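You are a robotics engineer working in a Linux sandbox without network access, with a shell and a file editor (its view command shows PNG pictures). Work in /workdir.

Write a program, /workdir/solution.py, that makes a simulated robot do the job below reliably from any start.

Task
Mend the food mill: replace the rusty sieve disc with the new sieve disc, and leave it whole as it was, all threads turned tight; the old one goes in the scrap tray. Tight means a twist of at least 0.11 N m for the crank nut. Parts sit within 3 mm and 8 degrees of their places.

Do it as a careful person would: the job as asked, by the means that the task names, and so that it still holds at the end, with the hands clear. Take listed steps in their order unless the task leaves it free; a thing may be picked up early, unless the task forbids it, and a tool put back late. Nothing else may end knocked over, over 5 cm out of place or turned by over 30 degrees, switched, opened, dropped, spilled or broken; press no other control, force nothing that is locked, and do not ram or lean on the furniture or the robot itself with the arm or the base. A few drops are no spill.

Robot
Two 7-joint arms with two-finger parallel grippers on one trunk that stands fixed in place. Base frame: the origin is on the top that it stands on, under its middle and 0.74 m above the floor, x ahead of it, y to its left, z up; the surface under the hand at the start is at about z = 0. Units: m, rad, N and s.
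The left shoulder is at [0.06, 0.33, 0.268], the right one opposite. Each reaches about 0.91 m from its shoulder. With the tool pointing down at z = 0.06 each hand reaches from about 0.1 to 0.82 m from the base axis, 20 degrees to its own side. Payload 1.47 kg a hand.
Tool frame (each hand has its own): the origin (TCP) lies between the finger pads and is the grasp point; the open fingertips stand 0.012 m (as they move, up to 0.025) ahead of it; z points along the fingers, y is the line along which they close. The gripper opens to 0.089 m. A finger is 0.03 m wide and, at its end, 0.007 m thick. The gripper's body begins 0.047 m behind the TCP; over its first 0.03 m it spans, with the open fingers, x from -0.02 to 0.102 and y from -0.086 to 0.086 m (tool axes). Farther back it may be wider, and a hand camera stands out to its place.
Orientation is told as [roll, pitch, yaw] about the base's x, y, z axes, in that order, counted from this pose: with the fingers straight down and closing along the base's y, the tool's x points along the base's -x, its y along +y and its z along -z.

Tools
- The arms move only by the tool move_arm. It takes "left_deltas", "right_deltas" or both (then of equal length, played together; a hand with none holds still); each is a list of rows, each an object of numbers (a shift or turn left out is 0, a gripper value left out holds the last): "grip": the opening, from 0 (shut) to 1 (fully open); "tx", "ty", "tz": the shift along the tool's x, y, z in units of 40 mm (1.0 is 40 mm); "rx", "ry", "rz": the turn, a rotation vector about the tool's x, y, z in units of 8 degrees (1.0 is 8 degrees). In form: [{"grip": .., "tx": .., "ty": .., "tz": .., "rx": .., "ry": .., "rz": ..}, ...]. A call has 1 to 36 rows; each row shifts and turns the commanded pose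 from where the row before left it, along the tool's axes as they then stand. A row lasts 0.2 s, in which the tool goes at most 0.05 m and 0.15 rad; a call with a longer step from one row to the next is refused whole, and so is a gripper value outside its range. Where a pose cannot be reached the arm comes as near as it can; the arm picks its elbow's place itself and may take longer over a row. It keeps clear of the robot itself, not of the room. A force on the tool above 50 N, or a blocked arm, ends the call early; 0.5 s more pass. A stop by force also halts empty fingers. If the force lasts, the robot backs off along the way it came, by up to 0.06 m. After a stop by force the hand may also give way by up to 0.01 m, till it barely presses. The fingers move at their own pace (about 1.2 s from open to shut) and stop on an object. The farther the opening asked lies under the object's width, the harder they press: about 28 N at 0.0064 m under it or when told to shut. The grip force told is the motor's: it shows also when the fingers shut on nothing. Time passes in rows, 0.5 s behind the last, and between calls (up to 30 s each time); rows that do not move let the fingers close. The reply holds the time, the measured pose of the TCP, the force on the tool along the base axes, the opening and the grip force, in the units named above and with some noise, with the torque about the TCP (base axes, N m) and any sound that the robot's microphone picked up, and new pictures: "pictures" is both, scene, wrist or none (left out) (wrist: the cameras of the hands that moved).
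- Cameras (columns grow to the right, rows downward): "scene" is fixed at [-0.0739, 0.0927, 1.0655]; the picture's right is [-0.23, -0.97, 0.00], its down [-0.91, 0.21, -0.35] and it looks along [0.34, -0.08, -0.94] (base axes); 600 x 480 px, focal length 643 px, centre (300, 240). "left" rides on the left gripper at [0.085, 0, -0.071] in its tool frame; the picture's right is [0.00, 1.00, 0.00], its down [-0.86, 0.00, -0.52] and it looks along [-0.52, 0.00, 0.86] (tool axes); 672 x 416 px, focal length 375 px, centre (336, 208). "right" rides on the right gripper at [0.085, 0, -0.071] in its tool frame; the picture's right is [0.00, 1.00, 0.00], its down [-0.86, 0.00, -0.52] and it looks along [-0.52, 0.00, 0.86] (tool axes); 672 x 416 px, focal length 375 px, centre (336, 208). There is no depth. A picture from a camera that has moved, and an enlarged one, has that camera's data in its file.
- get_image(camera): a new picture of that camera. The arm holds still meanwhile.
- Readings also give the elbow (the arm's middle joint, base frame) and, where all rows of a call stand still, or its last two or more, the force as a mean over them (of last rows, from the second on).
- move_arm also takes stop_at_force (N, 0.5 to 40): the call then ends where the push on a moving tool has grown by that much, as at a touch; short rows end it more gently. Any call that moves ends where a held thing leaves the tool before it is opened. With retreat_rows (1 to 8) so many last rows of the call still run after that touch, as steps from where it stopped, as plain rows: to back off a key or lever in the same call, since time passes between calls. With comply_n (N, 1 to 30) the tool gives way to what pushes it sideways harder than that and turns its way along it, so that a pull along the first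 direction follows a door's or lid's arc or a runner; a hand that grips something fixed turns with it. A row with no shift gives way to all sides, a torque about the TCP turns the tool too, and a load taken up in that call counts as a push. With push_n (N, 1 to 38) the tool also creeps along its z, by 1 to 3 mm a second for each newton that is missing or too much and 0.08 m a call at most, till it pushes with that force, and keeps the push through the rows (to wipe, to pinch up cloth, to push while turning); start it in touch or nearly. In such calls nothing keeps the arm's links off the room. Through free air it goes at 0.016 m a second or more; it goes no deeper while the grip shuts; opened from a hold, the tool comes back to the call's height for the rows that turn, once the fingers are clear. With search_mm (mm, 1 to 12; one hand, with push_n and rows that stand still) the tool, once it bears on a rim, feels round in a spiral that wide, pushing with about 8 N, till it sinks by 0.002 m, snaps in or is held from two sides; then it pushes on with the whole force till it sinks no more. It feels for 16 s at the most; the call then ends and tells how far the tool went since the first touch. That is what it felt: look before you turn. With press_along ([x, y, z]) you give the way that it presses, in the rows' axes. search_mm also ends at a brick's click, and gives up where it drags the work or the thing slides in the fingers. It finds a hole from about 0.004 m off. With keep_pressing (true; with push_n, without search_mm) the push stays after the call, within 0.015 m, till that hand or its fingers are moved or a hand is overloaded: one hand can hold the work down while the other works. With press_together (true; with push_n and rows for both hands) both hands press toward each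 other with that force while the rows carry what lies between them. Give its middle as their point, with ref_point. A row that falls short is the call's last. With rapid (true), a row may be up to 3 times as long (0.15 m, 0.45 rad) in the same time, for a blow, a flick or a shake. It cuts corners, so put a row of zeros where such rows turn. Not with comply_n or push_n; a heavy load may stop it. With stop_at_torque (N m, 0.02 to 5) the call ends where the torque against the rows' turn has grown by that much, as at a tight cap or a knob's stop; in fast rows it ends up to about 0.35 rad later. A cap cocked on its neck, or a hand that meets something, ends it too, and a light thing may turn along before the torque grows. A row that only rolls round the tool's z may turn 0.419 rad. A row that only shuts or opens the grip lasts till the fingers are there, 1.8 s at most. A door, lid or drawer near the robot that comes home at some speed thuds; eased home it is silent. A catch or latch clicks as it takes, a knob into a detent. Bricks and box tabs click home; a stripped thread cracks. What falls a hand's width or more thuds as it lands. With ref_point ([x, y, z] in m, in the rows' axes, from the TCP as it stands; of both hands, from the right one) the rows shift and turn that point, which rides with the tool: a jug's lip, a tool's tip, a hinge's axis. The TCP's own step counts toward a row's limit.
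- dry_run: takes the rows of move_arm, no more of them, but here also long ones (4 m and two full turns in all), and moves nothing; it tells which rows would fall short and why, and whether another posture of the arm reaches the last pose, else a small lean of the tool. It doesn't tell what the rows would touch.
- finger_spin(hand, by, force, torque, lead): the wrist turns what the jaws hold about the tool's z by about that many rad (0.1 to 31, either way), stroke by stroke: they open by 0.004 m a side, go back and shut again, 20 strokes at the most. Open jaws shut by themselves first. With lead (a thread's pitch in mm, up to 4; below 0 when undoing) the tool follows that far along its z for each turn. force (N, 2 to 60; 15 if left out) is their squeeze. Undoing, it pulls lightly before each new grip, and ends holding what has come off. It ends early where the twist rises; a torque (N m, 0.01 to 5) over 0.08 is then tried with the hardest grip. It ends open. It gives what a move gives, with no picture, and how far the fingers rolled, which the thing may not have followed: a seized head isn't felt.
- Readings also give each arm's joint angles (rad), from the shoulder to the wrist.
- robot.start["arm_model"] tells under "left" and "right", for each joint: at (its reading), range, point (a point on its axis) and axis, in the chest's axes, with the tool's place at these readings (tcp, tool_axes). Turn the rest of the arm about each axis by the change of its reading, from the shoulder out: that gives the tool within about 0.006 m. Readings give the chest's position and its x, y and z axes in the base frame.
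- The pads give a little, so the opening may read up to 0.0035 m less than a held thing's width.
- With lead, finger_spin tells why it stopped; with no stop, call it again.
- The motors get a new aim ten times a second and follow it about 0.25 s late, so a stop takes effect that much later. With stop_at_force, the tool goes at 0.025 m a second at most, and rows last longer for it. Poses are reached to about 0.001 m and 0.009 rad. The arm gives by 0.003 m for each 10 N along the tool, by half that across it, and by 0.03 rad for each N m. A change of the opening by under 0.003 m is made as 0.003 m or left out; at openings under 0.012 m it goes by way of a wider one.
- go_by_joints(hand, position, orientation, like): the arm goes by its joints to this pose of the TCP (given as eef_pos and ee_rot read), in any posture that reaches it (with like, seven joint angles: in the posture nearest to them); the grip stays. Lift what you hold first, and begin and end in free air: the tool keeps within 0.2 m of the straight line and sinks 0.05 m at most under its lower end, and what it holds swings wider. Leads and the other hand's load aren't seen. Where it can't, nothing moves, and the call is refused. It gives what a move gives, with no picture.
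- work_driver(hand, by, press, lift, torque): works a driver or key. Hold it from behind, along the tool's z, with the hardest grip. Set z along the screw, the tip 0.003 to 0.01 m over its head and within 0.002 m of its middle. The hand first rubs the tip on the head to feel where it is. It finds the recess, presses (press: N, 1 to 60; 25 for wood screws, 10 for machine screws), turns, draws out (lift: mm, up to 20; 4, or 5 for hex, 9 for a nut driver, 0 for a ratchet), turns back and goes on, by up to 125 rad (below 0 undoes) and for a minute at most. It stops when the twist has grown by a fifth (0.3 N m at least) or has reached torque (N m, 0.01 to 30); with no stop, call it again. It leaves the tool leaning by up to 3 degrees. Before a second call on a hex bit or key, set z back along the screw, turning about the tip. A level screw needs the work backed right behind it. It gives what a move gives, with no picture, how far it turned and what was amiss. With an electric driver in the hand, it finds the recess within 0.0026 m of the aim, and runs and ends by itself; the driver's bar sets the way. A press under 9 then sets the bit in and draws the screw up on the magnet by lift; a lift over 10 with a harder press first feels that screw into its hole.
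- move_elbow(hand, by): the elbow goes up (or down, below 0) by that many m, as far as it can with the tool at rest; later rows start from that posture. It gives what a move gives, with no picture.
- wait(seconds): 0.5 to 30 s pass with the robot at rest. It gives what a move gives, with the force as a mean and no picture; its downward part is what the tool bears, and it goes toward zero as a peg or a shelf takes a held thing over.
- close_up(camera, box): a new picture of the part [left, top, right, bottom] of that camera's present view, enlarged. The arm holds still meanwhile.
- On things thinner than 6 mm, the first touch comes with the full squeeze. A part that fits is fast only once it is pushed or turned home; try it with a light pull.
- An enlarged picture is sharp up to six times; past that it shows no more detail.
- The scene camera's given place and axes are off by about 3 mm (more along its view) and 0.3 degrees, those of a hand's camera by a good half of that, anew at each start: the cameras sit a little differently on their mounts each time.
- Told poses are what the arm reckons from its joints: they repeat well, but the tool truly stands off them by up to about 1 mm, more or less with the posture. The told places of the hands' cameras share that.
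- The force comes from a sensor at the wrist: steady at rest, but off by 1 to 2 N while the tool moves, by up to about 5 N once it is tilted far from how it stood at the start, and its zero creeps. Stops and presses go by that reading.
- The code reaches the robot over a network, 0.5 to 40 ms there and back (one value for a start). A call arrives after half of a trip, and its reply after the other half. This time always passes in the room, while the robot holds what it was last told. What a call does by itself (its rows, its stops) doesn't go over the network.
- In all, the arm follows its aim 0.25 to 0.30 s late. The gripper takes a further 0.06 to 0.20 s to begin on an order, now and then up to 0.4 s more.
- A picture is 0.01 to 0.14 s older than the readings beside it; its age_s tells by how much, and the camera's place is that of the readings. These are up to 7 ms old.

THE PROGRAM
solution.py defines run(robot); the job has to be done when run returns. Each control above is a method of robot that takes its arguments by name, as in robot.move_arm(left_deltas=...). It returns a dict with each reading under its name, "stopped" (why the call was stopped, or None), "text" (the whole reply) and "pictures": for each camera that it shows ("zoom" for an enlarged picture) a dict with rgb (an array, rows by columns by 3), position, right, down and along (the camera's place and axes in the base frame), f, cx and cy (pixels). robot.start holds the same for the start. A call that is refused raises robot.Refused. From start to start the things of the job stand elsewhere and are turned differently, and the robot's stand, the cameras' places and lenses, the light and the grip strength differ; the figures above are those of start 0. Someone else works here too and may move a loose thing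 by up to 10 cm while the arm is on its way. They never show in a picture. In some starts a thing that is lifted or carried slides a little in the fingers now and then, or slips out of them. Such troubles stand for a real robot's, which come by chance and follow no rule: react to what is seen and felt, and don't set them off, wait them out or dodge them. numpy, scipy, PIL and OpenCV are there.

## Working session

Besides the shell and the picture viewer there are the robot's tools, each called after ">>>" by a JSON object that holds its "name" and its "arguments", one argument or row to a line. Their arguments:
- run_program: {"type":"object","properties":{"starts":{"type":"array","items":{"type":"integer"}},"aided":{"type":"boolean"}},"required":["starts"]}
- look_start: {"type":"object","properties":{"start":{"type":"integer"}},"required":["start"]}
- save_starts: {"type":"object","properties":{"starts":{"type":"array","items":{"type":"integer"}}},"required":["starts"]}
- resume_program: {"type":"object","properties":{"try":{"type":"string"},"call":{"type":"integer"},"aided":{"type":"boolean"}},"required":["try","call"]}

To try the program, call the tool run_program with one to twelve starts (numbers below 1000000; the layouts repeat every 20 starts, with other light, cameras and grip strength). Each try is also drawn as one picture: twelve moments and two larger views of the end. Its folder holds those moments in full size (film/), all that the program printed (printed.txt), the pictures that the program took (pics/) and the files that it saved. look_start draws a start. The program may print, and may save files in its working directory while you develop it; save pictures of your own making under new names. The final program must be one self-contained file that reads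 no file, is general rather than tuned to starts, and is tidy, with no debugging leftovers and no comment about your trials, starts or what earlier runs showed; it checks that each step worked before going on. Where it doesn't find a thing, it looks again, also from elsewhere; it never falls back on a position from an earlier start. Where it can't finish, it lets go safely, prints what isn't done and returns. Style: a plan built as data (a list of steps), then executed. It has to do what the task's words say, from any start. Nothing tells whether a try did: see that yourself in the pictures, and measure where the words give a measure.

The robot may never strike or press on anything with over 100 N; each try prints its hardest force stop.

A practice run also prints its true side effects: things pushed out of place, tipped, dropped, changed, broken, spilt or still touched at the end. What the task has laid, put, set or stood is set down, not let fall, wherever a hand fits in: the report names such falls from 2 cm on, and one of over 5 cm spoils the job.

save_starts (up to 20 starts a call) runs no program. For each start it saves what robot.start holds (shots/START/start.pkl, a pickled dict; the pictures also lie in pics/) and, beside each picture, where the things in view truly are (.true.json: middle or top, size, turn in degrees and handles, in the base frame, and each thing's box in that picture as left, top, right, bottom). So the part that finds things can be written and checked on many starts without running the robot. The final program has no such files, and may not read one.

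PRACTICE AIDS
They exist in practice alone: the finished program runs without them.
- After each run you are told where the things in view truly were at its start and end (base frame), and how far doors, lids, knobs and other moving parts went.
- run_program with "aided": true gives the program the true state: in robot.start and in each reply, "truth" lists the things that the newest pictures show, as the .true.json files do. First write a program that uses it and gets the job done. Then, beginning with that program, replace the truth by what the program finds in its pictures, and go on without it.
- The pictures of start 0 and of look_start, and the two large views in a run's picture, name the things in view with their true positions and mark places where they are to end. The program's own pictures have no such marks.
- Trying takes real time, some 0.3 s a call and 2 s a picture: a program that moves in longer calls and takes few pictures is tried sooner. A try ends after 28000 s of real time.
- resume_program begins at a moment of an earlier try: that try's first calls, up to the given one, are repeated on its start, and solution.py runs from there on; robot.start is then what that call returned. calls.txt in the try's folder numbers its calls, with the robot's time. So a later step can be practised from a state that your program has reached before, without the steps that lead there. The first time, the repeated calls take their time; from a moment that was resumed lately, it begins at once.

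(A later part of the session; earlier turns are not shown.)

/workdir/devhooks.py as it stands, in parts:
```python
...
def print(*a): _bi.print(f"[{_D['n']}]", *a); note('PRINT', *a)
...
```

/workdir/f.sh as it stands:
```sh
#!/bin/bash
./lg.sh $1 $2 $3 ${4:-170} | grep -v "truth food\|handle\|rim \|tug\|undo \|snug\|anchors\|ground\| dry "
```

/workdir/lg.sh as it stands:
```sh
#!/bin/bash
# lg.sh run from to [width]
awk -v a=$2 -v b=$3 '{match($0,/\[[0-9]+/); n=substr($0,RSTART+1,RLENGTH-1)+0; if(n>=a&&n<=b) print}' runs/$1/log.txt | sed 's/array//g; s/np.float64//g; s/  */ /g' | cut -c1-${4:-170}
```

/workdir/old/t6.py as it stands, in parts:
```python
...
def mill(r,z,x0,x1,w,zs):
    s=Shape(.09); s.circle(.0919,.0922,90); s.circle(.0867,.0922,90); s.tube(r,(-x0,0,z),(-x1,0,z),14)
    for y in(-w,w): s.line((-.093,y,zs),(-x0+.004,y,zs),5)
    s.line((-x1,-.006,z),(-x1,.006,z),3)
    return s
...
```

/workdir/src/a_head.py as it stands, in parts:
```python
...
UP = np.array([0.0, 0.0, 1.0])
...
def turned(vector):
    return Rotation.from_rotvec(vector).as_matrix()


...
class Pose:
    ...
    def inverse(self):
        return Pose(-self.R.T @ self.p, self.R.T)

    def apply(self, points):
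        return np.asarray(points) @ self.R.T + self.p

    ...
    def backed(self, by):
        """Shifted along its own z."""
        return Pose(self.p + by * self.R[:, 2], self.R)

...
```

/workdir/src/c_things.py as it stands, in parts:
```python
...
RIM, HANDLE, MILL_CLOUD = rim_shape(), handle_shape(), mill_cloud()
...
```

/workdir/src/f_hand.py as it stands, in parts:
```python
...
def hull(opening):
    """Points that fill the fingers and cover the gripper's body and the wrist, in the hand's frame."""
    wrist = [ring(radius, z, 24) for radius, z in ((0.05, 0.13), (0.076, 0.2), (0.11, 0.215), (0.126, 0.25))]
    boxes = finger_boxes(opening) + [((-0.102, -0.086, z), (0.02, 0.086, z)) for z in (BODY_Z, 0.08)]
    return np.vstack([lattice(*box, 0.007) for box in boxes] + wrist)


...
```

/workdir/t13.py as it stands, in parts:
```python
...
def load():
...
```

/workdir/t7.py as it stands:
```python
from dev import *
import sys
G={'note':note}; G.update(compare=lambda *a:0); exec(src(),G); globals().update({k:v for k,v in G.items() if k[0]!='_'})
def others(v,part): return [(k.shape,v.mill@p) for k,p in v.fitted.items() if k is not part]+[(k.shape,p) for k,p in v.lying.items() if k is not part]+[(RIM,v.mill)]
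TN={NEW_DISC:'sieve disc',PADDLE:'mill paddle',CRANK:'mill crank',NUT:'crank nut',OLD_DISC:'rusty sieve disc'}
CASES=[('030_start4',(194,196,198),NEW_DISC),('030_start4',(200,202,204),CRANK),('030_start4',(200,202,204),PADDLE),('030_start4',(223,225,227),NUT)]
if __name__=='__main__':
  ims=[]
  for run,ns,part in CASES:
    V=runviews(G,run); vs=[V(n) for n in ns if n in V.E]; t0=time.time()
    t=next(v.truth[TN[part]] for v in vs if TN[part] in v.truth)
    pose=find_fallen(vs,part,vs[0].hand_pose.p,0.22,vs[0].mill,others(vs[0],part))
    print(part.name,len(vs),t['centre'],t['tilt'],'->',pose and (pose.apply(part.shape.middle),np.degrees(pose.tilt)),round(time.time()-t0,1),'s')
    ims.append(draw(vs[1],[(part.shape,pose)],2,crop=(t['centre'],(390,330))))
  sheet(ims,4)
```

```bash
cd /workdir && ./f.sh 046_start34 680 770 200 | grep -v "none" | tail -40
```

```text
 [684 1628s] chosen right 0.0012 35 0 [ 0.4831 -0.4759 0.0301] [ 0.2206 -0.3971 0. ] 2.0826
 [688 1636s] held crank nut 0.4368 [-10.1 0.4 -30. ] [-0.2753 -0.0074 0. ] -0.001 | 0.5054 [-15.7 0.3 -23.9] [8.6 7.2 0. ] 0.0203
 [688 1636s] truth crank nut err mm [5. 3.6 2.6] yaw -87.0 -10.0 tilt 10.8 178 at [0.49, -0.47, 0.102]
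 [689 1636s] chosen right 0.0295 105 0 [ 0.4817 -0.4768 0.0279] [ 0.2 -11.2 -0. ] 2.0797
 [691 1643s] contact True 0.0024 0.185
 [694 1646s] standing crank nut [(0.47, ([ 0.489, -0.471, 0. ]), 1.0), (0.46, ([ 0.489, -0.471, 0. ]), 1.0), (0.38, ([ 0.397, -0.391, 0. ]), 0.16666666666666666), (0.17, ([ 0.367, -0.448, 0. ]), 0.083
 [694 1646s] ===== drop 1 crank nut
 [694 1646s] PRINT CYCLE OK crank nut
 [694 1646s] ===== drop 2 crank nut
 [695 1646s] chosen right 0.0375 126 0 [ 0.4118 -0.2011 0.064 ] [ 0. 0. -0.] 1.7947
 [704 1662s] standing paddle [(0.77, ([ 0.412, -0.201, 0. ]), 1.0)]
 [707 1666s] near paddle 0.7144 [ 411.8 -200.9 0. ] -125.4407 [0. 0. 0.] 1
 [714 1677s] held paddle 0.6873 [ -0.8 0.4 -64.6] [-0.2237 0.3223 0. ] 0.2855 | 0.6819 [ -1. 0.4 -64.3] [-0.1598 0.203 -0. ] 0.2597
 [715 1681s] enter [ 0.2423 -0.0552 0.1689] [ 0.2425 -0.055 0.1006]
 [718 1688s] down -0.0002 [0.1, -0.7, 0.9]
 [721 1691s] near paddle 0.7295 [242.2 -54.9 36.2] -91.3395 [ 0.1544 -0.2605 0. ] 1
 [722 1691s] chosen right 0.0013 2 0 [ 0.3908 -0.3922 0.028 ] [ 0. 0. -0.] 1.7338
 [726 1700s] standing crank [(0.84, ([ 0.391, -0.392, 0. ]), 1.0)]
 [729 1705s] near crank 0.8628 [ 391.9 -392.2 0. ] -110.2005 [0. 0. 0.] 1
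 [733 1713s] held crank 0.7859 [ -0.2 0.9 -28.7] [ 0.0069 0.2806 -0. ] -0.7321 | 0.7983 [ 0.1 0.8 -29. ] [-0.008 0.2273 -0. ] -0.7145
 [733 1713s] near paddle 0.7333 [242.5 -54.7 36. ] -91.3817 [ 0. 0. -0.] 1
 [735 1718s] enter [ 0.2418 -0.0547 0.1365] [ 0.2416 -0.0548 0.1227]
 [738 1722s] down -0.0001 [-0.2, -0.9, 1.2]
 [742 1727s] near crank 0.722 [242.6 -55. 94.7] -87.3282 [ 0.2 9.4 -0. ] 1
 [743 1727s] chosen right 0.0009 42 0 [ 0.4893 -0.471 0.0275] [0. 0. 0.] 2.2414
 [747 1736s] standing crank nut [(0.52, ([ 0.489, -0.472, 0. ]), 1.0), (0.52, ([ 0.489, -0.472, 0. ]), 1.0)]
 [750 1741s] near crank nut 0.2907 [ 489.7 -471.6 0. ] -86.6025 [0. 0. 0.] 1
 [750 1741s] PRINT drop 2 crank nut: the crank nut is not where it was expected
 [751 1748s] ===== drop 2 crank nut
 [752 1748s] chosen right 0.0 42 0 [ 0.4892 -0.4718 0.0275] [0. 0. 0.] 2.2396
 [756 1754s] standing crank nut [(0.49, ([ 0.489, -0.472, 0. ]), 1.0), (0.48, ([ 0.489, -0.472, 0. ]), 1.0)]
 [759 1759s] near crank nut 0.2761 [ 489.7 -471.7 0. ] -86.6025 [0. 0. 0.] 1
 [759 1759s] PRINT drop 2 crank nut: the crank nut is not where it was expected
 [760 1765s] ===== drop 2 crank nut
 [761 1765s] chosen right 0.0 42 0 [ 0.4891 -0.4718 0.0275] [0. 0. 0.] 2.2395
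 [765 1771s] standing crank nut [(0.52, ([ 0.489, -0.472, 0. ]), 1.0), (0.52, ([ 0.489, -0.472, 0. ]), 1.0)]
 [768 1776s] near crank nut 0.2789 [ 490. -471.7 0. ] -86.6025 [0. 0. 0.] 1
 [768 1776s] PRINT drop 2 crank nut: the crank nut is not where it was expected
 [769 1783s] ===== drop 2 crank nut
 [770 1783s] chosen right 0.0003 42 0 [ 0.4894 -0.4718 0.0275] [0. 0. 0.] 2.2396
```

```bash
cd /workdir && ./f.sh 046_start34 534 690 170 | grep "fallen\|truth crank nut\|PRINT\|held" | tail -22; echo; ./f.sh 046_start29 1405 1634 170 | grep -v "none\|spot\|near" | head -70
```

```text
 [534 1252s] PRINT drop 1 crank nut: the crank nut slipped out of the fingers
 [544 1274s] fallen crank nut 0.51x316@(0.228,-0.021,0.032)/1 0.47x310@(0.227,-0.020,0.052)/172 -0.61x26@(0.269,0.191,0.011)/63
 [544 1274s] truth crank nut err mm [ 0.6 0.5 -3.1] yaw -107.7 52.0 tilt 0.5 180 at [0.227, -0.021, 0.044]
 [568 1335s] held crank 0.8632 [ -1.6 -0.3 -26.4] [0.2 1.3 0. ] 0.2733 | 0.8759 [ -2. -0.3 -26.1] [ 0.2 1.4 -0. ] 0.2664
 [588 1381s] fallen crank 0.86x326@(0.391,-0.392,0.000)/1 0.61x303@(0.391,-0.392,0.016)/164 -0.30x0@(0.243,-0.055,0.094)/0
 [597 1409s] fallen crank nut 0.48x334@(0.227,-0.020,0.032)/0 0.46x320@(0.227,-0.020,0.051)/178 -0.55x124@(0.405,0.222,0.022)/134
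 [597 1409s] truth crank nut err mm [ 0.5 0.5 -3.7] yaw 148.2 52.0 tilt 0.4 180 at [0.227, -0.021, 0.044]
 [623 1477s] held paddle 0.7591 [ -2. -0.2 -64.5] [ 0.0144 0.1356 -0. ] 0.6396 | 0.7493 [ -1.4 -0.5 -65.3] [-0.423 -0.1171 0. ] 0.0393
 [657 1541s] fallen paddle 0.69x507@(0.412,-0.201,0.000)/1 0.14x203@(0.292,-0.065,0.054)/79 0.11x189@(0.283,-0.033,0.039)/80
 [668 1575s] fallen crank nut 0.53x314@(0.227,-0.021,0.031)/2 0.52x318@(0.227,-0.021,0.051)/176 -0.51x122@(0.279,0.202,0.022)/128
 [668 1575s] truth crank nut err mm [-0.2 0.2 -4.4] yaw -25.4 52.0 tilt 1.9 180 at [0.227, -0.021, 0.044]
 [688 1636s] held crank nut 0.4368 [-10.1 0.4 -30. ] [-0.2753 -0.0074 0. ] -0.001 | 0.5054 [-15.7 0.3 -23.9] [8.6 7.2 0. ] 0.0203
 [688 1636s] truth crank nut err mm [5. 3.6 2.6] yaw -87.0 -10.0 tilt 10.8 178 at [0.49, -0.47, 0.102]

 [1405 3153s] PRINT drop 9 rusty sieve disc: the rusty sieve disc slipped out of the fingers
 [1412 3164s] fallen rusty sieve disc 0.66x355@(0.263,-0.074,0.060)/127 0.47x382@(0.260,-0.074,0.057)/51 0.16x370@(0.299,-0.078,0.032)/1
 [1412 3164s] truth rusty sieve disc err mm [ 6.1 -1. 16.6] yaw -129.4 77.0 tilt 126.8 128 at [0.257, -0.073, 0.053]
 [1417 3180s] chosen left 3.5332 546 0 [ 0.2204 -0.0667 0.1144] [-36.8 -2.7 0. ] 2.6649
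 [1426 3209s] touched 0.0064 [0.6, 0.4, 0.0]
 [1426 3209s] PRINT drop 9 rusty sieve disc: the hand met something on its way to the rusty sieve disc
 [1435 3226s] fallen rusty sieve disc 0.68x349@(0.264,-0.074,0.059)/127 0.49x362@(0.260,-0.074,0.057)/51 0.16x368@(0.299,-0.078,0.032)/1
 [1435 3226s] truth rusty sieve disc err mm [ 6.6 -1. 16.4] yaw -129.8 76.0 tilt 127.1 128 at [0.257, -0.073, 0.053]
 [1440 3243s] chosen left 3.4259 481 1 [ 0.2203 -0.0712 0.1138] [37.1 2.8 0. ] 5.8074
 [1450 3276s] touched 0.0072 [0.5, 0.9, 0.4]
 [1450 3276s] PRINT drop 9 rusty sieve disc: the hand met something on its way to the rusty sieve disc
 [1459 3295s] fallen rusty sieve disc 0.67x361@(0.261,-0.074,0.059)/127 0.49x368@(0.258,-0.074,0.057)/50 0.15x364@(0.297,-0.079,0.032)/1
 [1459 3295s] truth rusty sieve disc err mm [ 6.3 -1.2 16.1] yaw 21.6 75.0 tilt 127.2 128 at [0.255, -0.073, 0.053]
 [1465 3313s] chosen left 3.6779 464 0 [ 0.2179 -0.0638 0.1146] [-37.7 14.7 0. ] 2.5254
 [1475 3342s] touched 0.0056 [0.1, 0.5, 0.7]
 [1475 3342s] PRINT drop 9 rusty sieve disc: the hand met something on its way to the rusty sieve disc
 [1484 3360s] fallen rusty sieve disc 0.68x355@(0.260,-0.075,0.060)/127 0.49x364@(0.256,-0.074,0.057)/51 0.15x367@(0.295,-0.080,0.032)/1
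 [1484 3360s] truth rusty sieve disc err mm [ 6.8 -1.6 16.6] yaw 20.4 74.0 tilt 126.9 128 at [0.253, -0.073, 0.053]
 [1490 3377s] chosen left 3.3027 558 5 [ 0.2183 -0.0654 0.113 ] [ 37.4 -14.3 -0. ] 5.6579
 [1498 3404s] STOP move_arm stopped in row 14 (left hand): the force on the tool passed its limit at 50 N (the readings are from after the stop); the commanded pose is no
 [1498 3404s] PRINT drop 9 rusty sieve disc: stopped in row 14 (left hand): the force on the tool passed its limit at 50 N (the readings are from after the stop); the com
 [1507 3421s] fallen rusty sieve disc 0.68x352@(0.258,-0.075,0.059)/127 0.50x359@(0.254,-0.074,0.057)/51 0.15x366@(0.293,-0.081,0.032)/1
 [1507 3421s] truth rusty sieve disc err mm [ 6.8 -1.9 16.2] yaw -141.2 73.0 tilt 126.9 128 at [0.251, -0.073, 0.053]
 [1513 3438s] chosen left 3.8562 528 9 [ 0.2152 -0.0649 0.1144] [-39.1 30.8 -0. ] 2.3857
 [1522 3467s] touched 0.0068 [0.5, 1.3, 0.9]
 [1522 3467s] PRINT drop 9 rusty sieve disc: the hand met something on its way to the rusty sieve disc
 [1531 3485s] fallen rusty sieve disc 0.68x347@(0.256,-0.075,0.059)/127 0.50x360@(0.252,-0.074,0.057)/51 0.14x365@(0.290,-0.082,0.032)/1
 [1531 3485s] truth rusty sieve disc err mm [ 6.8 -1.8 16.3] yaw 33.1 73.0 tilt 126.8 127 at [0.249, -0.073, 0.053]
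 [1537 3502s] chosen left 3.6765 558 8 [ 0.2145 -0.0574 0.1149] [ 38.4 -26.9 -0. ] 5.5356
 [1546 3531s] touched 0.0057 [1.2, 0.9, 0.9]
 [1546 3531s] PRINT drop 9 rusty sieve disc: the hand met something on its way to the rusty sieve disc
 [1558 3561s] fallen rusty sieve disc 0.69x350@(0.254,-0.075,0.060)/127 0.49x366@(0.250,-0.074,0.057)/51 0.16x370@(0.288,-0.083,0.032)/2
 [1558 3561s] truth rusty sieve disc err mm [ 6.8 -2. 16.5] yaw -89.6 72.0 tilt 126.6 127 at [0.247, -0.073, 0.053]
 [1574 3582s] chosen left 4.2973 597 21 [ 0.2143 -0.0629 0.112 ] [-41.8 45.4 -0. ] 2.2375
 [1583 3610s] touched 0.0092 [1.0, 0.7, 1.6]
 [1583 3610s] PRINT drop 9 rusty sieve disc: the hand met something on its way to the rusty sieve disc
 [1595 3637s] fallen rusty sieve disc 0.69x346@(0.254,-0.077,0.059)/126 0.48x356@(0.250,-0.077,0.057)/52 0.17x365@(0.288,-0.085,0.032)/1
 [1595 3637s] truth rusty sieve disc err mm [ 7. -2.3 16.3] yaw -90.2 71.0 tilt 125.7 126 at [0.247, -0.075, 0.053]
 [1601 3653s] chosen left 3.77 715 13 [ 0.227 -0.0671 0.1183] [-7.8 -3.3 0. ] 5.6357
 [1611 3684s] chosen left 1.2041 490 0 [0.4195 0.3709 0.07 ] [-57.9 -0. -0. ] 2.6941
 [1616 3696s] held rusty sieve disc 0.5674 [ 3.8 2.1 -70. ] [ 89.2 -11.7 -0. ] 0.0005 | 0.7512 [ 2.5 2. -76.3] [89.8 4.4 -0. ] -10.2933
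 [1616 3696s] truth rusty sieve disc err mm [-3.9 -2. -0.4] yaw 158.0 -13.0 tilt 31.9 32 at [0.442, 0.434, 0.128]
 [1617 3696s] chosen left 1.1575 490 0 [0.4296 0.3604 0.0643] [-62.4 0. -0. ] 2.8753
 [1619 3703s] contact True -0.0055 27.2703
 [1634 3733s] fallen rusty sieve disc 0.82x386@(0.440,0.414,-0.001)/1 0.00x0@(0.287,-0.084,0.032)/0 -0.06x0@(0.287,-0.084,0.032)/180
 [1634 3733s] truth rusty sieve disc err mm [-0.7 -0.2 -1.1] yaw 158.9 -4.0 tilt 0.5 0 at [0.441, 0.414, 0.01]
 [1634 3733s] ===== drop 9 rusty sieve disc
 [1634 3733s] PRINT CYCLE OK rusty sieve disc
 [1634 3733s] ===== drop 10 rusty sieve disc
```

```bash
cd /workdir && cat lastv.py | head -50; cat t9.py
```

```text
# lastv.py run:n ...   the view logged at or before call n, with the beliefs drawn
from t7 import *
ims=[]; sc=float(os.environ.get('S',0.65))
for a in sys.argv[1:]:
    run,ns=a.split(':'); V=runviews(G,run)
    for n in map(int,ns.split(',')):
        v=V(max(k for k in V.ns if k<=n)); it=[(k.shape,p) for k,p in v.lying.items()]+([(v.part.shape,v.hand_pose@v.hold)] if v.part else [])
        im=draw(v,it if os.environ.get('D','1')=='1' else []); cv2.putText(im,f"{run[4:]} {v.e['n']}",(5,20),0,0.6,(255,255,255),2); ims.append(im)
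sheet(ims,int(os.environ.get('C',3)),scale=sc)
# offline test of find_fallen on every logged search:  t9.py [run-glob ...] [part=word] [max=N] [n=..] [cols=]
from t7 import *
import re, multiprocessing as mp
h=open('/workdir/devhooks.py').read(); exec(h[h.index('_FITS = []'):],G)
NAME={t.name:t for t in TN}
def cases(runs):
    for r in runs:
        r,_,ns=r.partition(':')
        for d in sorted(glob.glob(f'/workdir/runs/{r}*' if not ns else f'/workdir/runs/{r}')):
            if not os.path.exists(d+'/views.pkl'): continue
            for m in re.finditer(r'\[(\d+) \d+s\] fallen (crank nut|crank|paddle|new sieve disc|rusty sieve disc)',open(d+'/log.txt').read()):
                if not ns or m[1] in ns.split(','): yield os.path.basename(d),int(m[1]),m[2]
LOG=[]
def scene(run,n):
    V=runviews(G,run); ns=[k for k in V.ns if k<=n]; vs=[V(k) for k in ns[-3:]]; v=vs[-1]
    job=Job(type('R',(),dict(start={}))); job.mill,job.fitted,job.lying=v.mill,v.fitted,v.lying
    for k in ns:
        if not V.E[k][0]['part']: job.table.take_in(V(k))
    job.table.explain(job.footprints()); return job,vs
def one(c):
    run,n,name=c; part=NAME[name]; job,vs=scene(run,n); job.forget(part)
    t=next((v.truth[TN[part]] for v in vs if TN[part] in v.truth),None); LOG.clear(); G['note']=lambda *a:LOG.append(a); t0=time.process_time()
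    v=vs[-1]; z=v.hand_pose.p[2]
    _,pose=job.make_out(job.right,vs,part,v.hand_pose.p,z,v.mill@Pose(part.seat_z*UP))
    cl=None if pose is None else pose.apply(part.shape.cloud); mid=None if pose is None else (cl.min(0)+cl.max(0))/2
    err=None if pose is None or t is None else np.linalg.norm(mid-t['centre'])*1e3
    txt=f"{run[:3]}_{run[9:]} {n} {name[:5]} z{z:.2f} d{t and round(apart(t['centre'],v.hand_pose.p),2)} t{t and t['tilt']} -> "+('none' if pose is None else f"err {err and round(err)}")+f" | {[a[1] for a in LOG if a[0]=='anchors']} {time.process_time()-t0:.0f}s "+[a for a in LOG if a[0]=='fallen'][-1][2]
    c=mid if pose is not None else np.array(t['centre'] if t else v.hand_pose.p)
    return txt,np.hstack([draw(u,[(part.shape,pose,others(v,part))],2 if part is NUT else 1,crop=(c,(220,220)))[::1] for u in vs]),pose and (pose.p,pose.R)
if __name__=='__main__':
    opt=dict(a.split('=') for a in sys.argv[1:] if '=' in a)
    C=[c for c in cases([a for a in sys.argv[1:] if '=' not in a]) if opt.get('part','') in c[2]]
    seen={}; C=[c for c in C if seen.setdefault(c[0],[]).append(0) or len(seen[c[0]])<=int(opt.get('max',99))]
    with mp.Pool(int(os.cpu_count())) as p: R=p.map(one,C,1)
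    for k,r in enumerate(R): print(k,r[0][:int(opt.get('w',175))])
    sheet([r[1] for r in R],int(opt.get('cols',2)))
    old=pickle.load(open('found.pkl','rb')) if os.path.exists('found.pkl') else {}
    pickle.dump({**old,**{c:r[2] for c,r in zip(C,R)}},open('found.pkl','wb'))
```

```bash
cd /workdir && cat t7.py; export OMP_NUM_THREADS=1 OPENBLAS_NUM_THREADS=1; C=3 S=0.9 python3 lastv.py 046_start29:1408,1410,1412
```

```text
from dev import *
import sys
G={'note':note}; G.update(compare=lambda *a:0); exec(src(),G); globals().update({k:v for k,v in G.items() if k[0]!='_'})
def others(v,part): return [(k.shape,v.mill@p) for k,p in v.fitted.items() if k is not part]+[(k.shape,p) for k,p in v.lying.items() if k is not part]+[(RIM,v.mill)]
TN={NEW_DISC:'sieve disc',PADDLE:'mill paddle',CRANK:'mill crank',NUT:'crank nut',OLD_DISC:'rusty sieve disc'}
CASES=[('030_start4',(194,196,198),NEW_DISC),('030_start4',(200,202,204),CRANK),('030_start4',(200,202,204),PADDLE),('030_start4',(223,225,227),NUT)]
if __name__=='__main__':
  ims=[]
  for run,ns,part in CASES:
    V=runviews(G,run); vs=[V(n) for n in ns if n in V.E]; t0=time.time()
    t=next(v.truth[TN[part]] for v in vs if TN[part] in v.truth)
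    pose=find_fallen(vs,part,vs[0].hand_pose.p,0.22,vs[0].mill,others(vs[0],part))
    print(part.name,len(vs),t['centre'],t['tilt'],'->',pose and (pose.apply(part.shape.middle),np.degrees(pose.tilt)),round(time.time()-t0,1),'s')
    ims.append(draw(vs[1],[(part.shape,pose)],2,crop=(t['centre'],(390,330))))
  sheet(ims,4)
```

View /workdir/a.png

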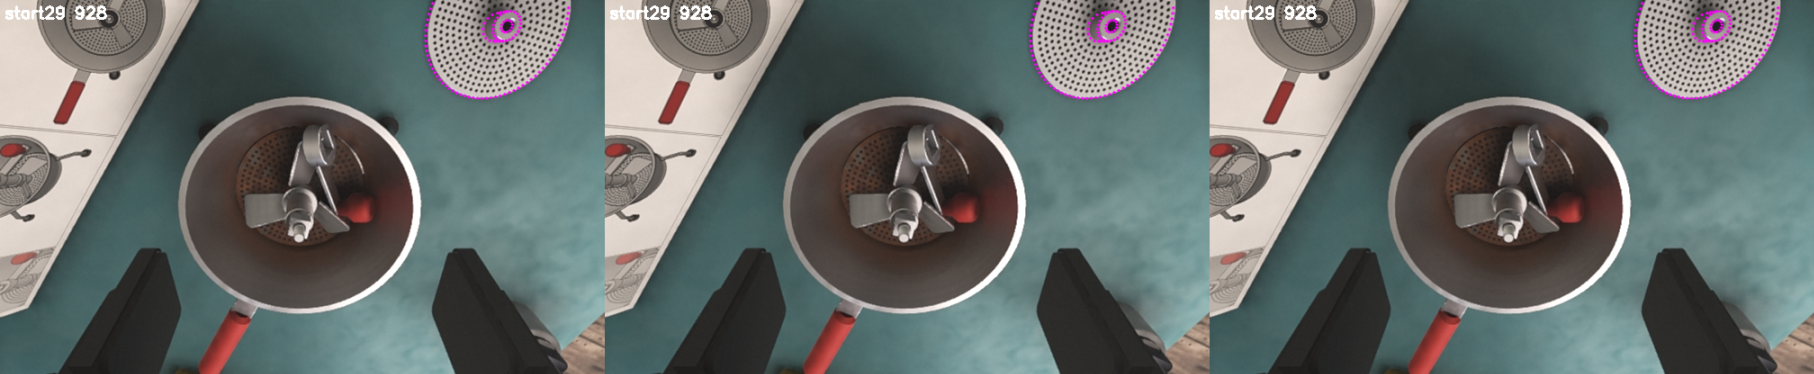

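```bash
cd /workdir && ls runs/046_start29/pics | wc -l; export OMP_NUM_THREADS=1 OPENBLAS_NUM_THREADS=1; cat > t18.py <<'E'
from t7 import *
from scipy.spatial import cKDTree
V=pickle.load(open('runs/046_start29/views.pkl','rb'))
def near(n): return [e for e in V if e['n']<=n][-1]
for n,p,lean,roll,back in [(1426,[0.2204,-0.0667,0.1144],[-36.8,-2.7,0],2.6649,.0064),(1450,[0.2203,-0.0712,0.1138],[37.1,2.8,0],5.8074,.0072),(1522,[0.2152,-0.0649,0.1144],[-39.1,30.8,0],2.3857,.0068),(1583,[0.2143,-0.0629,0.112],[-41.8,45.4,0],2.2375,.0092),(1611,[0.227,-0.0671,0.1183],[-7.8,-3.3,0],5.6357,0)]:
    e=near(n); mill=Pose(*e['mill']); p=np.array(p)
    yaw=np.arctan2(p[1]-.33,p[0]-.06)+roll
    g=Pose(p,turned(yaw*UP)@turned(np.radians(lean))).backed(back)
    pts=g.inverse().apply(mill.apply(MILL_CLOUD))
    H=hull(0.021); d,i=cKDTree(H).query(pts); k=d.argmin()
    print(n,'nearest mill point (mill frame)',MILL_CLOUD[k].round(3),'hand frame',pts[k].round(4),round(d[k],4), 'post top in hand',g.inverse().apply(mill.apply([0,0,.119])).round(3))
    m=(pts[:,2]>0.0)&(np.abs(pts[:,0])<.12)&(np.abs(pts[:,1])<.1); print('   highest in hand frame', pts[m][np.argsort(-pts[m][:,2])[:1]].round(3))
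E
python3 t18.py
```

```text
574
1426 nearest mill point (mill frame) [-0.02  -0.083  0.087] hand frame [ 0.0173  0.0193 -0.0269] 0.0008 post top in hand [-0.005 -0.066 -0.05 ]
   highest in hand frame []
1450 nearest mill point (mill frame) [-0.015 -0.086  0.091] hand frame [-0.0171 -0.02   -0.0221] 0.001 post top in hand [ 0.     0.065 -0.05 ]
   highest in hand frame []
1522 nearest mill point (mill frame) [-0.008 -0.088  0.092] hand frame [ 0.0097  0.0198 -0.0157] 0.0005 post top in hand [ 0.025 -0.067 -0.044]
   highest in hand frame [[ 0.119 -0.038  0.012]]
1583 nearest mill point (mill frame) [-0.019 -0.086  0.092] hand frame [ 0.0162  0.0194 -0.0045] 0.0007 post top in hand [ 0.031 -0.066 -0.036]
   highest in hand frame [[ 0.118 -0.038  0.065]]
1611 nearest mill point (mill frame) [-0.021 -0.086  0.092] hand frame [-0.0161 -0.0212 -0.0284] 0.0022 post top in hand [-0.     0.062  0.009]
   highest in hand frame [[-0.006  0.066  0.01 ]]
```

```bash
cd /workdir && ./lg.sh 046_start25 560 617 230 | grep -v "truth food\|handle\|rim \|anchors\|near" | head -50
```

```text
 [568 1291s] fallen crank nut 0.00x0@(0.443,-0.066,0.048)/81 0.00x0@(0.400,-0.064,0.109)/0 0.00x0@(0.448,-0.082,0.051)/99
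 [575 1306s] fallen crank nut 0.00x0@(0.443,-0.066,0.048)/81 0.00x0@(0.400,-0.064,0.109)/0 0.00x0@(0.448,-0.082,0.051)/99
 [575 1306s] truth crank nut err mm [-1. 9.5 8.8] yaw -93.7 -165.0 tilt 90.4 90 at [0.446, -0.074, 0.049]
 [576 1312s] none right 0 0 0
 [576 1312s] none left 0 0 0
 [577 1312s] chosen right 3.7128 19 0 [ 0.4366 -0.0755 0.0725] [-0.4 -5.7 0. ] 3.4903
 [584 1338s] spot [ 0.2 -0.08 0. ] 0.6727
 [585 1338s] chosen right 1.6491 385 0 [ 0.1852 -0.0649 0.0378] [48.8 0.2 -0. ] 4.1192
 [590 1348s] held crank nut 0.4682 [-11.6 -8.7 -22.9] [-18.5 88.1 -0. ] 0.0009 | 0.5554 [-10.8 -8.8 -23.8] [-34. 83.4 0. ] -10.3234
 [590 1348s] truth crank nut err mm [-2.3 5.5 1.4] yaw -102.9 176.0 tilt 40.8 40 at [0.2, -0.081, 0.113]
 [590 1348s] ground 96 96
 [591 1348s] chosen right 1.6151 385 0 [ 0.1866 -0.0641 0.0378] [48.8 0.1 0. ] 4.1162
 [593 1356s] contact True -0.0088 41.2461
 [599 1363s] STOP move_arm stopped in row 2 (right hand): the arm was blocked (forearm on the robot's body); the commanded pose is now the measured one
 [599 1363s] PRINT drop 2 crank nut: stopped in row 2 (right hand): the arm was blocked (forearm on the robot's body); the commanded pose is now the measured one
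 [605 1368s] PRINT drop 2 crank nut: the right hand fell short of [0.174 0.018 0.185]
 [617 1387s] fallen crank nut 0.69x316@(0.200,-0.070,0.001)/1 0.49x370@(0.200,-0.069,0.019)/178 -0.48x42@(0.400,-0.064,0.109)/1
 [617 1387s] truth crank nut err mm [-0.9 1. 0.1] yaw 155.5 172.0 tilt 1.4 0 at [0.201, -0.071, 0.009]
 [617 1387s] ===== drop 2 crank nut
 [617 1387s] PRINT CYCLE OK crank nut
 [617 1387s] ===== drop 3 crank
```

```bash
cd /workdir && for s in 23 25 28 29 31 34; do echo "== $s"; grep "fallen crank nut\|truth crank nut\|PRINT.*nut\|chosen" runs/046_start$s/log.txt | awk '/fallen crank nut/{l=$0; getline n; if (n ~ /truth crank nut/) print l " ## " substr(n, index(n,"tilt")); else print l; next} /PRINT/{print}' | sed 's/fallen crank nut//; s/  */ /g' | cut -c1-190 | head -${N:-22}; done 2>&1 | head -120
```

```text
== 23
 [110 224s] PRINT drop 0 crank nut: the crank nut slipped out of the fingers
 [117 236s] 0.14x284@(0.246,-0.046,0.048)/89 -0.60x12@(0.289,-0.194,0.016)/96 -0.60x16@(0.299,-0.184,0.016)/95
 [130 273s] 0.16x322@(0.245,-0.046,0.052)/88 0.14x322@(0.235,-0.059,0.057)/94 0.13x152@(0.307,-0.130,0.017)/100
 [142 314s] -0.28x12@(0.566,-0.288,0.021)/116 -0.26x16@(0.550,-0.291,0.013)/64 0.06x144@(0.244,-0.039,0.042)/100
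 [168 386s] -0.36x0@(0.491,0.014,0.014)/74 0.11x276@(0.247,-0.045,0.051)/99 -0.32x22@(0.507,0.017,0.018)/106
 [186 444s] 0.00x0@(0.233,-0.074,0.145)/0 0.00x0@(0.220,-0.089,0.109)/0 0.00x0@(0.260,-0.111,0.036)/124
 [201 479s] 0.00x0@(0.233,-0.074,0.145)/0 0.00x0@(0.220,-0.089,0.109)/0 0.00x0@(0.233,-0.074,0.162)/180 ## tilt 91.6 90 at [0.241, -0.053, 0.049]
 [237 560s] 0.17x298@(0.246,-0.046,0.049)/97 0.08x278@(0.234,-0.059,0.041)/76 0.04x266@(0.234,-0.059,0.050)/91
 [250 599s] 0.16x314@(0.245,-0.045,0.053)/88 0.17x142@(0.305,-0.128,0.017)/101 0.15x284@(0.232,-0.060,0.051)/101
 [262 638s] -0.34x0@(0.465,-0.651,0.011)/59 -0.33x0@(0.465,-0.665,0.021)/121 -0.34x0@(0.508,-0.651,0.011)/59
 [279 687s] 0.15x276@(0.245,-0.047,0.049)/90 0.00x8@(0.297,-0.185,0.016)/97 0.10x294@(0.234,-0.060,0.047)/77
 [294 732s] 0.00x0@(0.246,-0.046,0.051)/92 0.00x0@(0.220,-0.089,0.109)/0 0.00x0@(0.235,-0.059,0.051)/88
 [308 764s] 0.00x0@(0.246,-0.046,0.051)/92 0.00x0@(0.220,-0.089,0.109)/0 0.00x0@(0.235,-0.059,0.051)/88 ## tilt 89.8 90 at [0.241, -0.053, 0.049]
 [348 855s] 0.16x258@(0.245,-0.047,0.049)/89 0.07x286@(0.233,-0.058,0.049)/88 -0.59x126@(0.407,-0.274,0.016)/95
 [361 894s] 0.15x320@(0.243,-0.046,0.049)/88 0.15x302@(0.233,-0.060,0.053)/96 0.14x164@(0.302,-0.125,0.017)/102
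 [376 936s] 0.15x242@(0.245,-0.046,0.053)/98 0.11x180@(0.244,-0.040,0.046)/103 0.07x198@(0.234,-0.059,0.047)/71
 [395 990s] 0.00x0@(0.219,-0.090,0.109)/0 -0.89x0@(0.261,0.007,0.078)/87 0.00x0@(0.239,-0.023,0.042)/87
 [411 1033s] 0.00x0@(0.220,-0.089,0.109)/0 0.00x0@(0.220,-0.089,0.126)/180 0.05x22@(0.337,-0.348,0.012)/59
 [429 1081s] 0.00x0@(0.245,-0.047,0.049)/90 0.00x0@(0.220,-0.089,0.109)/0 0.00x0@(0.234,-0.060,0.049)/90
 [448 1131s] PRINT drop 0 crank nut: the hand met something on its way to the crank nut
 [458 1152s] 0.15x270@(0.245,-0.046,0.050)/90 0.04x256@(0.234,-0.061,0.045)/88 -0.00x288@(0.233,-0.059,0.055)/84
 [471 1189s] -0.01x0@(0.418,-0.236,0.021)/115 -0.01x0@(0.421,-0.221,0.013)/65 0.13x152@(0.304,-0.128,0.017)/101
== 25
 [102 199s] PRINT drop 0 crank nut: the crank nut slipped out of the fingers
 [109 212s] 0.33x264@(0.368,-0.032,0.049)/90 0.22x292@(0.359,-0.050,0.049)/88 0.14x330@(0.367,-0.045,0.044)/41 ## tilt 90.2 90 at [0.364, -0.041, 0.049]
 [159 336s] 0.73x312@(0.402,-0.372,0.000)/2 0.52x358@(0.401,-0.371,0.019)/177 0.00x0@(0.399,-0.065,0.109)/0 ## tilt 2.5 0 at [0.4, -0.373, 0.009]
 [159 336s] PRINT CYCLE OK crank nut
 [173 377s] PRINT drop 1 crank nut: the crank nut slipped out of the fingers
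 [180 390s] 0.34x360@(0.342,-0.041,0.044)/55 0.22x362@(0.356,-0.045,0.055)/135 0.00x10@(0.326,-0.042,0.015)/93 ## tilt 55.3 55 at [0.349, -0.045, 0.049]
 [218 481s] 0.30x354@(0.342,-0.041,0.044)/55 0.21x370@(0.356,-0.044,0.055)/133 -0.53x46@(0.333,-0.020,0.014)/92 ## tilt 55.0 55 at [0.349, -0.045, 0.049]
 [256 580s] 0.34x344@(0.344,-0.038,0.044)/55 0.20x364@(0.357,-0.043,0.055)/132 0.00x0@(0.491,-0.067,0.014)/84 ## tilt 54.9 55 at [0.351, -0.042, 0.049]
 [290 663s] 0.73x318@(0.201,-0.080,0.001)/2 0.52x362@(0.200,-0.079,0.019)/177 0.00x0@(0.395,-0.153,0.123)/128 ## tilt 2.5 0 at [0.201, -0.081, 0.009]
 [290 663s] PRINT CYCLE OK crank nut
 [354 778s] PRINT drop 2 crank nut: the crank nut slipped out of the fingers
 [362 790s] 0.25x302@(0.443,-0.066,0.048)/81 0.16x272@(0.448,-0.084,0.051)/110 -0.62x50@(0.570,-0.063,0.012)/73 ## tilt 81.0 90 at [0.446, -0.074, 0.049]
 [402 880s] 0.27x280@(0.443,-0.066,0.048)/81 0.19x302@(0.448,-0.084,0.052)/88 0.00x2@(0.464,-0.077,0.014)/91 ## tilt 81.2 90 at [0.446, -0.074, 0.049]
 [443 981s] 0.12x278@(0.444,-0.066,0.047)/80 0.03x246@(0.451,-0.082,0.045)/98 0.05x290@(0.446,-0.064,0.054)/80
 [456 1018s] 0.19x184@(0.446,-0.082,0.058)/110 0.15x174@(0.449,-0.085,0.046)/109 0.15x210@(0.441,-0.065,0.055)/74
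 [479 1071s] 0.23x236@(0.446,-0.059,0.041)/89 0.22x276@(0.443,-0.065,0.049)/89 0.16x246@(0.446,-0.073,0.052)/159
 [505 1131s] 0.00x0@(0.443,-0.066,0.048)/81 0.00x0@(0.399,-0.064,0.109)/0 -1.13x0@(0.487,-0.016,0.101)/131
 [523 1179s] 0.23x288@(0.445,-0.064,0.049)/86 -0.04x42@(0.585,-0.055,0.020)/113 0.10x296@(0.449,-0.083,0.049)/86
 [543 1230s] 0.14x124@(0.446,-0.064,0.050)/83 0.13x134@(0.453,-0.080,0.052)/93 0.10x122@(0.453,-0.051,0.066)/84
 [568 1291s] 0.00x0@(0.443,-0.066,0.048)/81 0.00x0@(0.400,-0.064,0.109)/0 0.00x0@(0.448,-0.082,0.051)/99
 [596 1361s] PRINT drop 2 crank nut: stopped in row 7 (right hand): the arm was blocked (arm near the robot's body); the commanded pose is now the measured one
 [597 1362s] PRINT drop 2 crank nut: stopped in row 2 (right hand): the arm was blocked (arm near the robot's body); the commanded pose is now the measured one
== 28
 [107 210s] PRINT drop 0 crank nut: the crank nut slipped out of the fingers
 [114 223s] 0.43x358@(0.354,-0.229,0.052)/177 0.44x328@(0.354,-0.229,0.033)/3 -0.09x28@(0.559,-0.206,0.022)/127
 [166 356s] 0.49x374@(0.354,-0.229,0.052)/176 0.52x330@(0.353,-0.233,0.034)/12 -0.48x46@(0.547,-0.195,0.010)/52 ## tilt 175.6 180 at [0.354, -0.23, 0.044]
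 [199 444s] 0.48x366@(0.354,-0.229,0.052)/178 0.50x340@(0.354,-0.230,0.033)/0 -0.05x40@(0.562,-0.224,0.021)/121 ## tilt 178.2 180 at [0.354, -0.23, 0.044]
 [234 534s] 0.73x368@(0.166,-0.593,0.018)/177 0.74x318@(0.166,-0.594,-0.002)/2 0.00x0@(0.385,-0.196,0.109)/0
 [264 607s] 0.43x284@(0.189,-0.596,0.015)/91 0.27x292@(0.172,-0.602,0.014)/90 0.00x0@(0.385,-0.196,0.109)/0 ## tilt 90.6 90 at [0.18, -0.6, 0.014]
 [292 671s] 0.75x306@(0.188,-0.599,0.001)/2 0.54x378@(0.187,-0.599,0.020)/177 0.00x0@(0.385,-0.196,0.109)/0 ## tilt 1.7 0 at [0.187, -0.6, 0.009]
 [292 671s] PRINT CYCLE OK crank nut
 [384 822s] PRINT drop 1 crank nut: the crank does not go onto the post
 [453 925s] PRINT drop 1 crank nut: the crank does not go onto the post
 [516 1017s] PRINT drop 1 crank nut: the crank does not go onto the post
 [578 1111s] PRINT drop 1 crank nut: the crank does not go onto the post
 [643 1206s] PRINT drop 1 crank nut: the crank does not go onto the post
 [709 1306s] PRINT drop 1 crank nut: the crank does not go onto the post
 [781 1415s] PRINT drop 1 crank nut: the crank does not go onto the post
 [843 1506s] PRINT drop 1 crank nut: the crank does not go onto the post
 [908 1601s] PRINT drop 1 crank nut: the crank does not go onto the post
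 [926 1638s] PRINT Not done: drop 1 crank nut; drop 2 crank nut; drop 3 crank; drop 4 crank; drop 5 paddle; drop 6 paddle; drop 7 paddle; drop 8 rusty sieve disc; drop 9 rusty sieve disc; dr
== 29
 [107 209s] PRINT drop 0 crank nut: the crank nut slipped out of the fingers
 [114 220s] 0.33x360@(0.262,-0.100,0.043)/43 0.25x350@(0.271,-0.092,0.058)/147 0.23x316@(0.268,-0.097,0.036)/6 ## tilt 42.6 43 at [0.267, -0.096, 0.049]
 [169 349s] 0.34x354@(0.262,-0.100,0.043)/43 0.25x374@(0.271,-0.093,0.056)/147 -0.20x42@(0.492,-0.042,0.020)/118 ## tilt 42.9 43 at [0.267, -0.096, 0.049]
 [208 441s] 0.70x318@(0.468,-0.396,0.000)/2 0.51x366@(0.468,-0.395,0.019)/176 0.00x0@(0.311,-0.070,0.109)/0 ## tilt 2.1 0 at [0.469, -0.396, 0.009]
 [208 441s] PRINT CYCLE OK crank nut
 [256 528s] PRINT drop 1 crank nut: the crank nut slipped out of the fingers
 [273 554s] 0.48x372@(0.362,-0.096,0.043)/41 0.29x396@(0.355,-0.088,0.057)/149 -0.03x18@(0.356,-0.096,0.015)/93 ## tilt 41.0 42 at [0.359, -0.091, 0.049]
 [323 663s] 0.51x342@(0.363,-0.095,0.043)/41 0.36x380@(0.355,-0.088,0.057)/149 -0.08x30@(0.368,-0.093,0.005)/24 ## tilt 40.7 42 at [0.359, -0.092, 0.049]
 [335 702s] PRINT drop 1 crank nut: the hand met something on its way to the crank nut
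 [349 727s] 0.53x350@(0.363,-0.095,0.043)/41 0.36x384@(0.355,-0.088,0.057)/149 -0.09x30@(0.362,-0.094,0.021)/152 ## tilt 40.5 42 at [0.359, -0.091, 0.049]
 [361 764s] PRINT drop 1 crank nut: the hand met something on its way to the crank nut
 [378 793s] 0.55x356@(0.363,-0.095,0.043)/41 0.36x372@(0.355,-0.088,0.058)/150 -0.14x28@(0.361,-0.093,0.020)/154 ## tilt 41.0 42 at [0.359, -0.091, 0.049]
 [429 909s] 0.50x344@(0.363,-0.095,0.043)/41 0.37x358@(0.355,-0.088,0.057)/151 -0.76x34@(0.472,-0.074,0.014)/79 ## tilt 41.3 42 at [0.359, -0.091, 0.049]
 [470 1004s] 0.70x330@(0.352,-0.270,0.001)/2 0.52x356@(0.352,-0.270,0.020)/179 -0.61x20@(0.312,-0.069,0.109)/1 ## tilt 1.8 0 at [0.353, -0.27, 0.009]
 [470 1004s] PRINT CYCLE OK crank nut
 [531 1115s] 0.73x326@(0.352,-0.270,0.001)/2 0.52x372@(0.351,-0.270,0.020)/179 0.00x0@(0.335,-0.055,0.115)/142 ## tilt 2.1 0 at [0.353, -0.27, 0.009]
 [545 1150s] PRINT drop 2 crank nut: the crank nut slipped out of the fingers
 [553 1162s] 0.31x332@(0.277,-0.117,0.043)/43 0.26x378@(0.285,-0.108,0.058)/149 0.00x0@(0.263,-0.134,0.012)/67 ## tilt 42.6 42 at [0.282, -0.112, 0.049]
 [595 1255s] 0.41x352@(0.277,-0.116,0.043)/43 0.27x384@(0.286,-0.109,0.058)/149 -0.80x20@(0.468,-0.088,0.012)/67 ## tilt 42.7 42 at [0.282, -0.112, 0.049]
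 [634 1353s] 0.69x320@(0.473,-0.401,0.001)/2 0.53x372@(0.472,-0.400,0.020)/177 0.00x0@(0.312,-0.070,0.109)/0 ## tilt 2.0 0 at [0.473, -0.4, 0.009]
 [634 1353s] PRINT CYCLE OK crank nut
== 31
 [104 200s] PRINT drop 0 crank nut: the crank nut slipped out of the fingers
 [111 211s] 0.34x348@(0.262,-0.009,0.045)/57 0.27x340@(0.266,0.007,0.053)/120 0.00x0@(0.303,-0.114,0.012)/73 ## tilt 56.5 55 at [0.262, -0.001, 0.049]
 [166 343s] 0.36x336@(0.262,-0.009,0.045)/57 0.32x350@(0.265,0.007,0.052)/119 0.21x350@(0.261,-0.002,0.057)/165 ## tilt 56.9 55 at [0.263, -0.001, 0.049]
 [205 443s] 0.36x342@(0.263,-0.009,0.045)/57 0.23x362@(0.264,0.006,0.055)/128 0.23x314@(0.262,-0.004,0.034)/13 ## tilt 56.9 55 at [0.263, -0.001, 0.049]
 [238 531s] 0.67x316@(0.332,-0.445,0.001)/2 0.50x366@(0.332,-0.444,0.020)/178 0.00x0@(0.251,-0.037,0.109)/0 ## tilt 2.3 0 at [0.331, -0.445, 0.009]
 [238 531s] PRINT CYCLE OK crank nut
 [298 637s] PRINT drop 1 crank nut: the crank nut slipped out of the fingers
 [305 648s] 0.19x252@(0.287,-0.071,0.050)/90 0.16x250@(0.275,-0.059,0.051)/91 -0.01x196@(0.265,-0.069,0.054)/89
 [350 757s] 0.31x288@(0.287,-0.070,0.049)/88 0.24x296@(0.274,-0.058,0.049)/80 -0.57x90@(0.324,-0.102,0.018)/105 ## tilt 88.2 90 at [0.281, -0.064, 0.049]
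 [388 851s] 0.01x8@(0.337,-0.255,0.020)/123 0.02x26@(0.335,-0.269,0.010)/57 0.13x284@(0.288,-0.070,0.049)/90
 [401 889s] 0.07x304@(0.346,-0.046,0.020)/162 0.01x200@(0.288,-0.072,0.042)/93 0.03x248@(0.275,-0.061,0.041)/87
 [414 930s] 0.02x8@(0.311,-0.254,0.013)/63 0.03x14@(0.321,-0.274,0.017)/101 0.02x14@(0.322,-0.264,0.020)/116
 [433 985s] 0.15x134@(0.785,-0.506,0.012)/69 0.03x10@(0.275,-0.058,0.049)/92 0.13x140@(0.785,-0.470,0.012)/69
 [453 1033s] 0.00x0@(0.287,-0.070,0.049)/88 0.00x0@(0.251,-0.037,0.109)/0 0.00x0@(0.275,-0.059,0.049)/92
 [468 1066s] 0.00x0@(0.287,-0.070,0.049)/88 0.00x0@(0.251,-0.037,0.109)/0 0.00x0@(0.275,-0.059,0.049)/92
 [477 1090s] 0.24x268@(0.289,-0.071,0.049)/90 0.20x316@(0.276,-0.061,0.045)/72 -0.56x82@(0.307,-0.093,0.013)/76 ## tilt 90.3 90 at [0.281, -0.064, 0.049]
 [513 1188s] 0.67x320@(0.502,-0.417,0.001)/1 0.50x366@(0.502,-0.416,0.020)/179 0.00x0@(0.251,-0.038,0.109)/0 ## tilt 1.3 0 at [0.501, -0.416, 0.009]
 [513 1188s] PRINT CYCLE OK crank nut
 [575 1296s] PRINT drop 2 crank nut: the crank nut slipped out of the fingers
 [582 1308s] 0.30x288@(0.276,-0.048,0.034)/5 0.28x314@(0.278,-0.047,0.054)/174 0.05x30@(0.330,-0.255,0.020)/118 ## tilt 4.7 180 at [0.277, -0.047, 0.044]
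 [624 1408s] 0.41x320@(0.278,-0.047,0.051)/176 0.42x298@(0.276,-0.047,0.034)/7 -0.00x4@(0.330,-0.243,0.020)/116 ## tilt 175.8 180 at [0.277, -0.047, 0.044]
 [662 1508s] 0.43x378@(0.278,-0.062,0.052)/176 0.43x326@(0.279,-0.063,0.033)/4 0.03x14@(0.326,-0.255,0.007)/39 ## tilt 175.7 180 at [0.278, -0.062, 0.044]
== 34
 [103 204s] PRINT drop 0 crank nut: the crank nut slipped out of the fingers
 [110 215s] 0.21x258@(0.225,-0.016,0.047)/88 0.07x262@(0.229,0.002,0.047)/87 -0.60x28@(0.211,0.032,0.018)/106
 [123 252s] 0.18x316@(0.224,-0.016,0.050)/92 0.09x250@(0.341,-0.067,0.014)/87 0.08x274@(0.223,0.000,0.044)/87
 [138 296s] -0.41x0@(0.206,0.031,0.053)/130 -0.43x0@(0.213,0.021,0.042)/50 -0.04x52@(0.208,0.025,0.058)/131
 [165 370s] 0.22x112@(0.800,-0.023,0.019)/109 0.16x112@(0.785,-0.026,0.012)/71 0.00x0@(0.222,-0.029,0.146)/0
 [200 463s] 0.21x114@(0.803,0.404,0.018)/108 0.18x128@(0.803,0.485,0.018)/107 0.00x0@(0.222,-0.029,0.146)/0
 [216 502s] 0.00x0@(0.222,-0.029,0.146)/0 0.00x0@(0.243,-0.056,0.109)/0 0.00x0@(0.222,-0.029,0.163)/180
 [260 597s] 0.19x274@(0.225,-0.016,0.049)/91 0.05x232@(0.212,-0.004,0.051)/100 0.05x270@(0.226,0.001,0.049)/91
 [273 635s] 0.16x290@(0.226,-0.016,0.048)/91 0.13x292@(0.226,-0.015,0.058)/93 0.09x220@(0.337,-0.065,0.016)/98
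```

```bash
cd /workdir && for r in 022 031 033 035 037 040 042 045; do for d in runs/${r}_*; do grep -h "slipped\|left the tool" $d/printed.txt 2>/dev/null | sed "s|^|$(basename $d) |" | cut -c1-130; done; done; for r in 022 031 033 035 037 040 042 045; do ls -d runs/${r}_* | wc -l; done | tr '\n' ' '
```

```text
022_start7 [92] lift the crank off and lay it aside: the crank slipped out of the fingers
035_start11 [95] lift the crank off and lay it aside: the crank slipped out of the fingers
035_start20 [250] put the crank back: the crank slipped out of the fingers
035_start20 [299] put the crank back: the crank slipped out of the fingers
035_start23 [184] put the new disc in: the new sieve disc slipped out of the fingers
040_start71 [164] put the rusty disc in the scrap tray: the rusty sieve disc slipped out of the fingers
040_start71 [293] put the crank back: the crank slipped out of the fingers
040_start74 [110] lift the crank off and lay it aside: the crank slipped out of the fingers
040_start76 [162] put the rusty disc in the scrap tray: the rusty sieve disc slipped out of the fingers
040_start79 [173] put the rusty disc in the scrap tray: the rusty sieve disc slipped out of the fingers
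040_start79 [272] put the paddle back: the paddle slipped out of the fingers
042_start74 [173] put the rusty disc in the scrap tray: the rusty sieve disc slipped out of the fingers
045_start100 put the rusty disc in the scrap tray: the rusty sieve disc slipped out of the fingers
045_start100 put the new disc in: the new sieve disc slipped out of the fingers
045_start101 lift the paddle out and lay it aside: the paddle slipped out of the fingers
045_start107 lift the paddle out and lay it aside: the paddle slipped out of the fingers
045_start107 put the new disc in: the new sieve disc slipped out of the fingers
045_start109 lift the crank off and lay it aside: the crank slipped out of the fingers
045_start109 put the paddle back: the paddle slipped out of the fingers
6 6 1 8 8 12 6 12 
```

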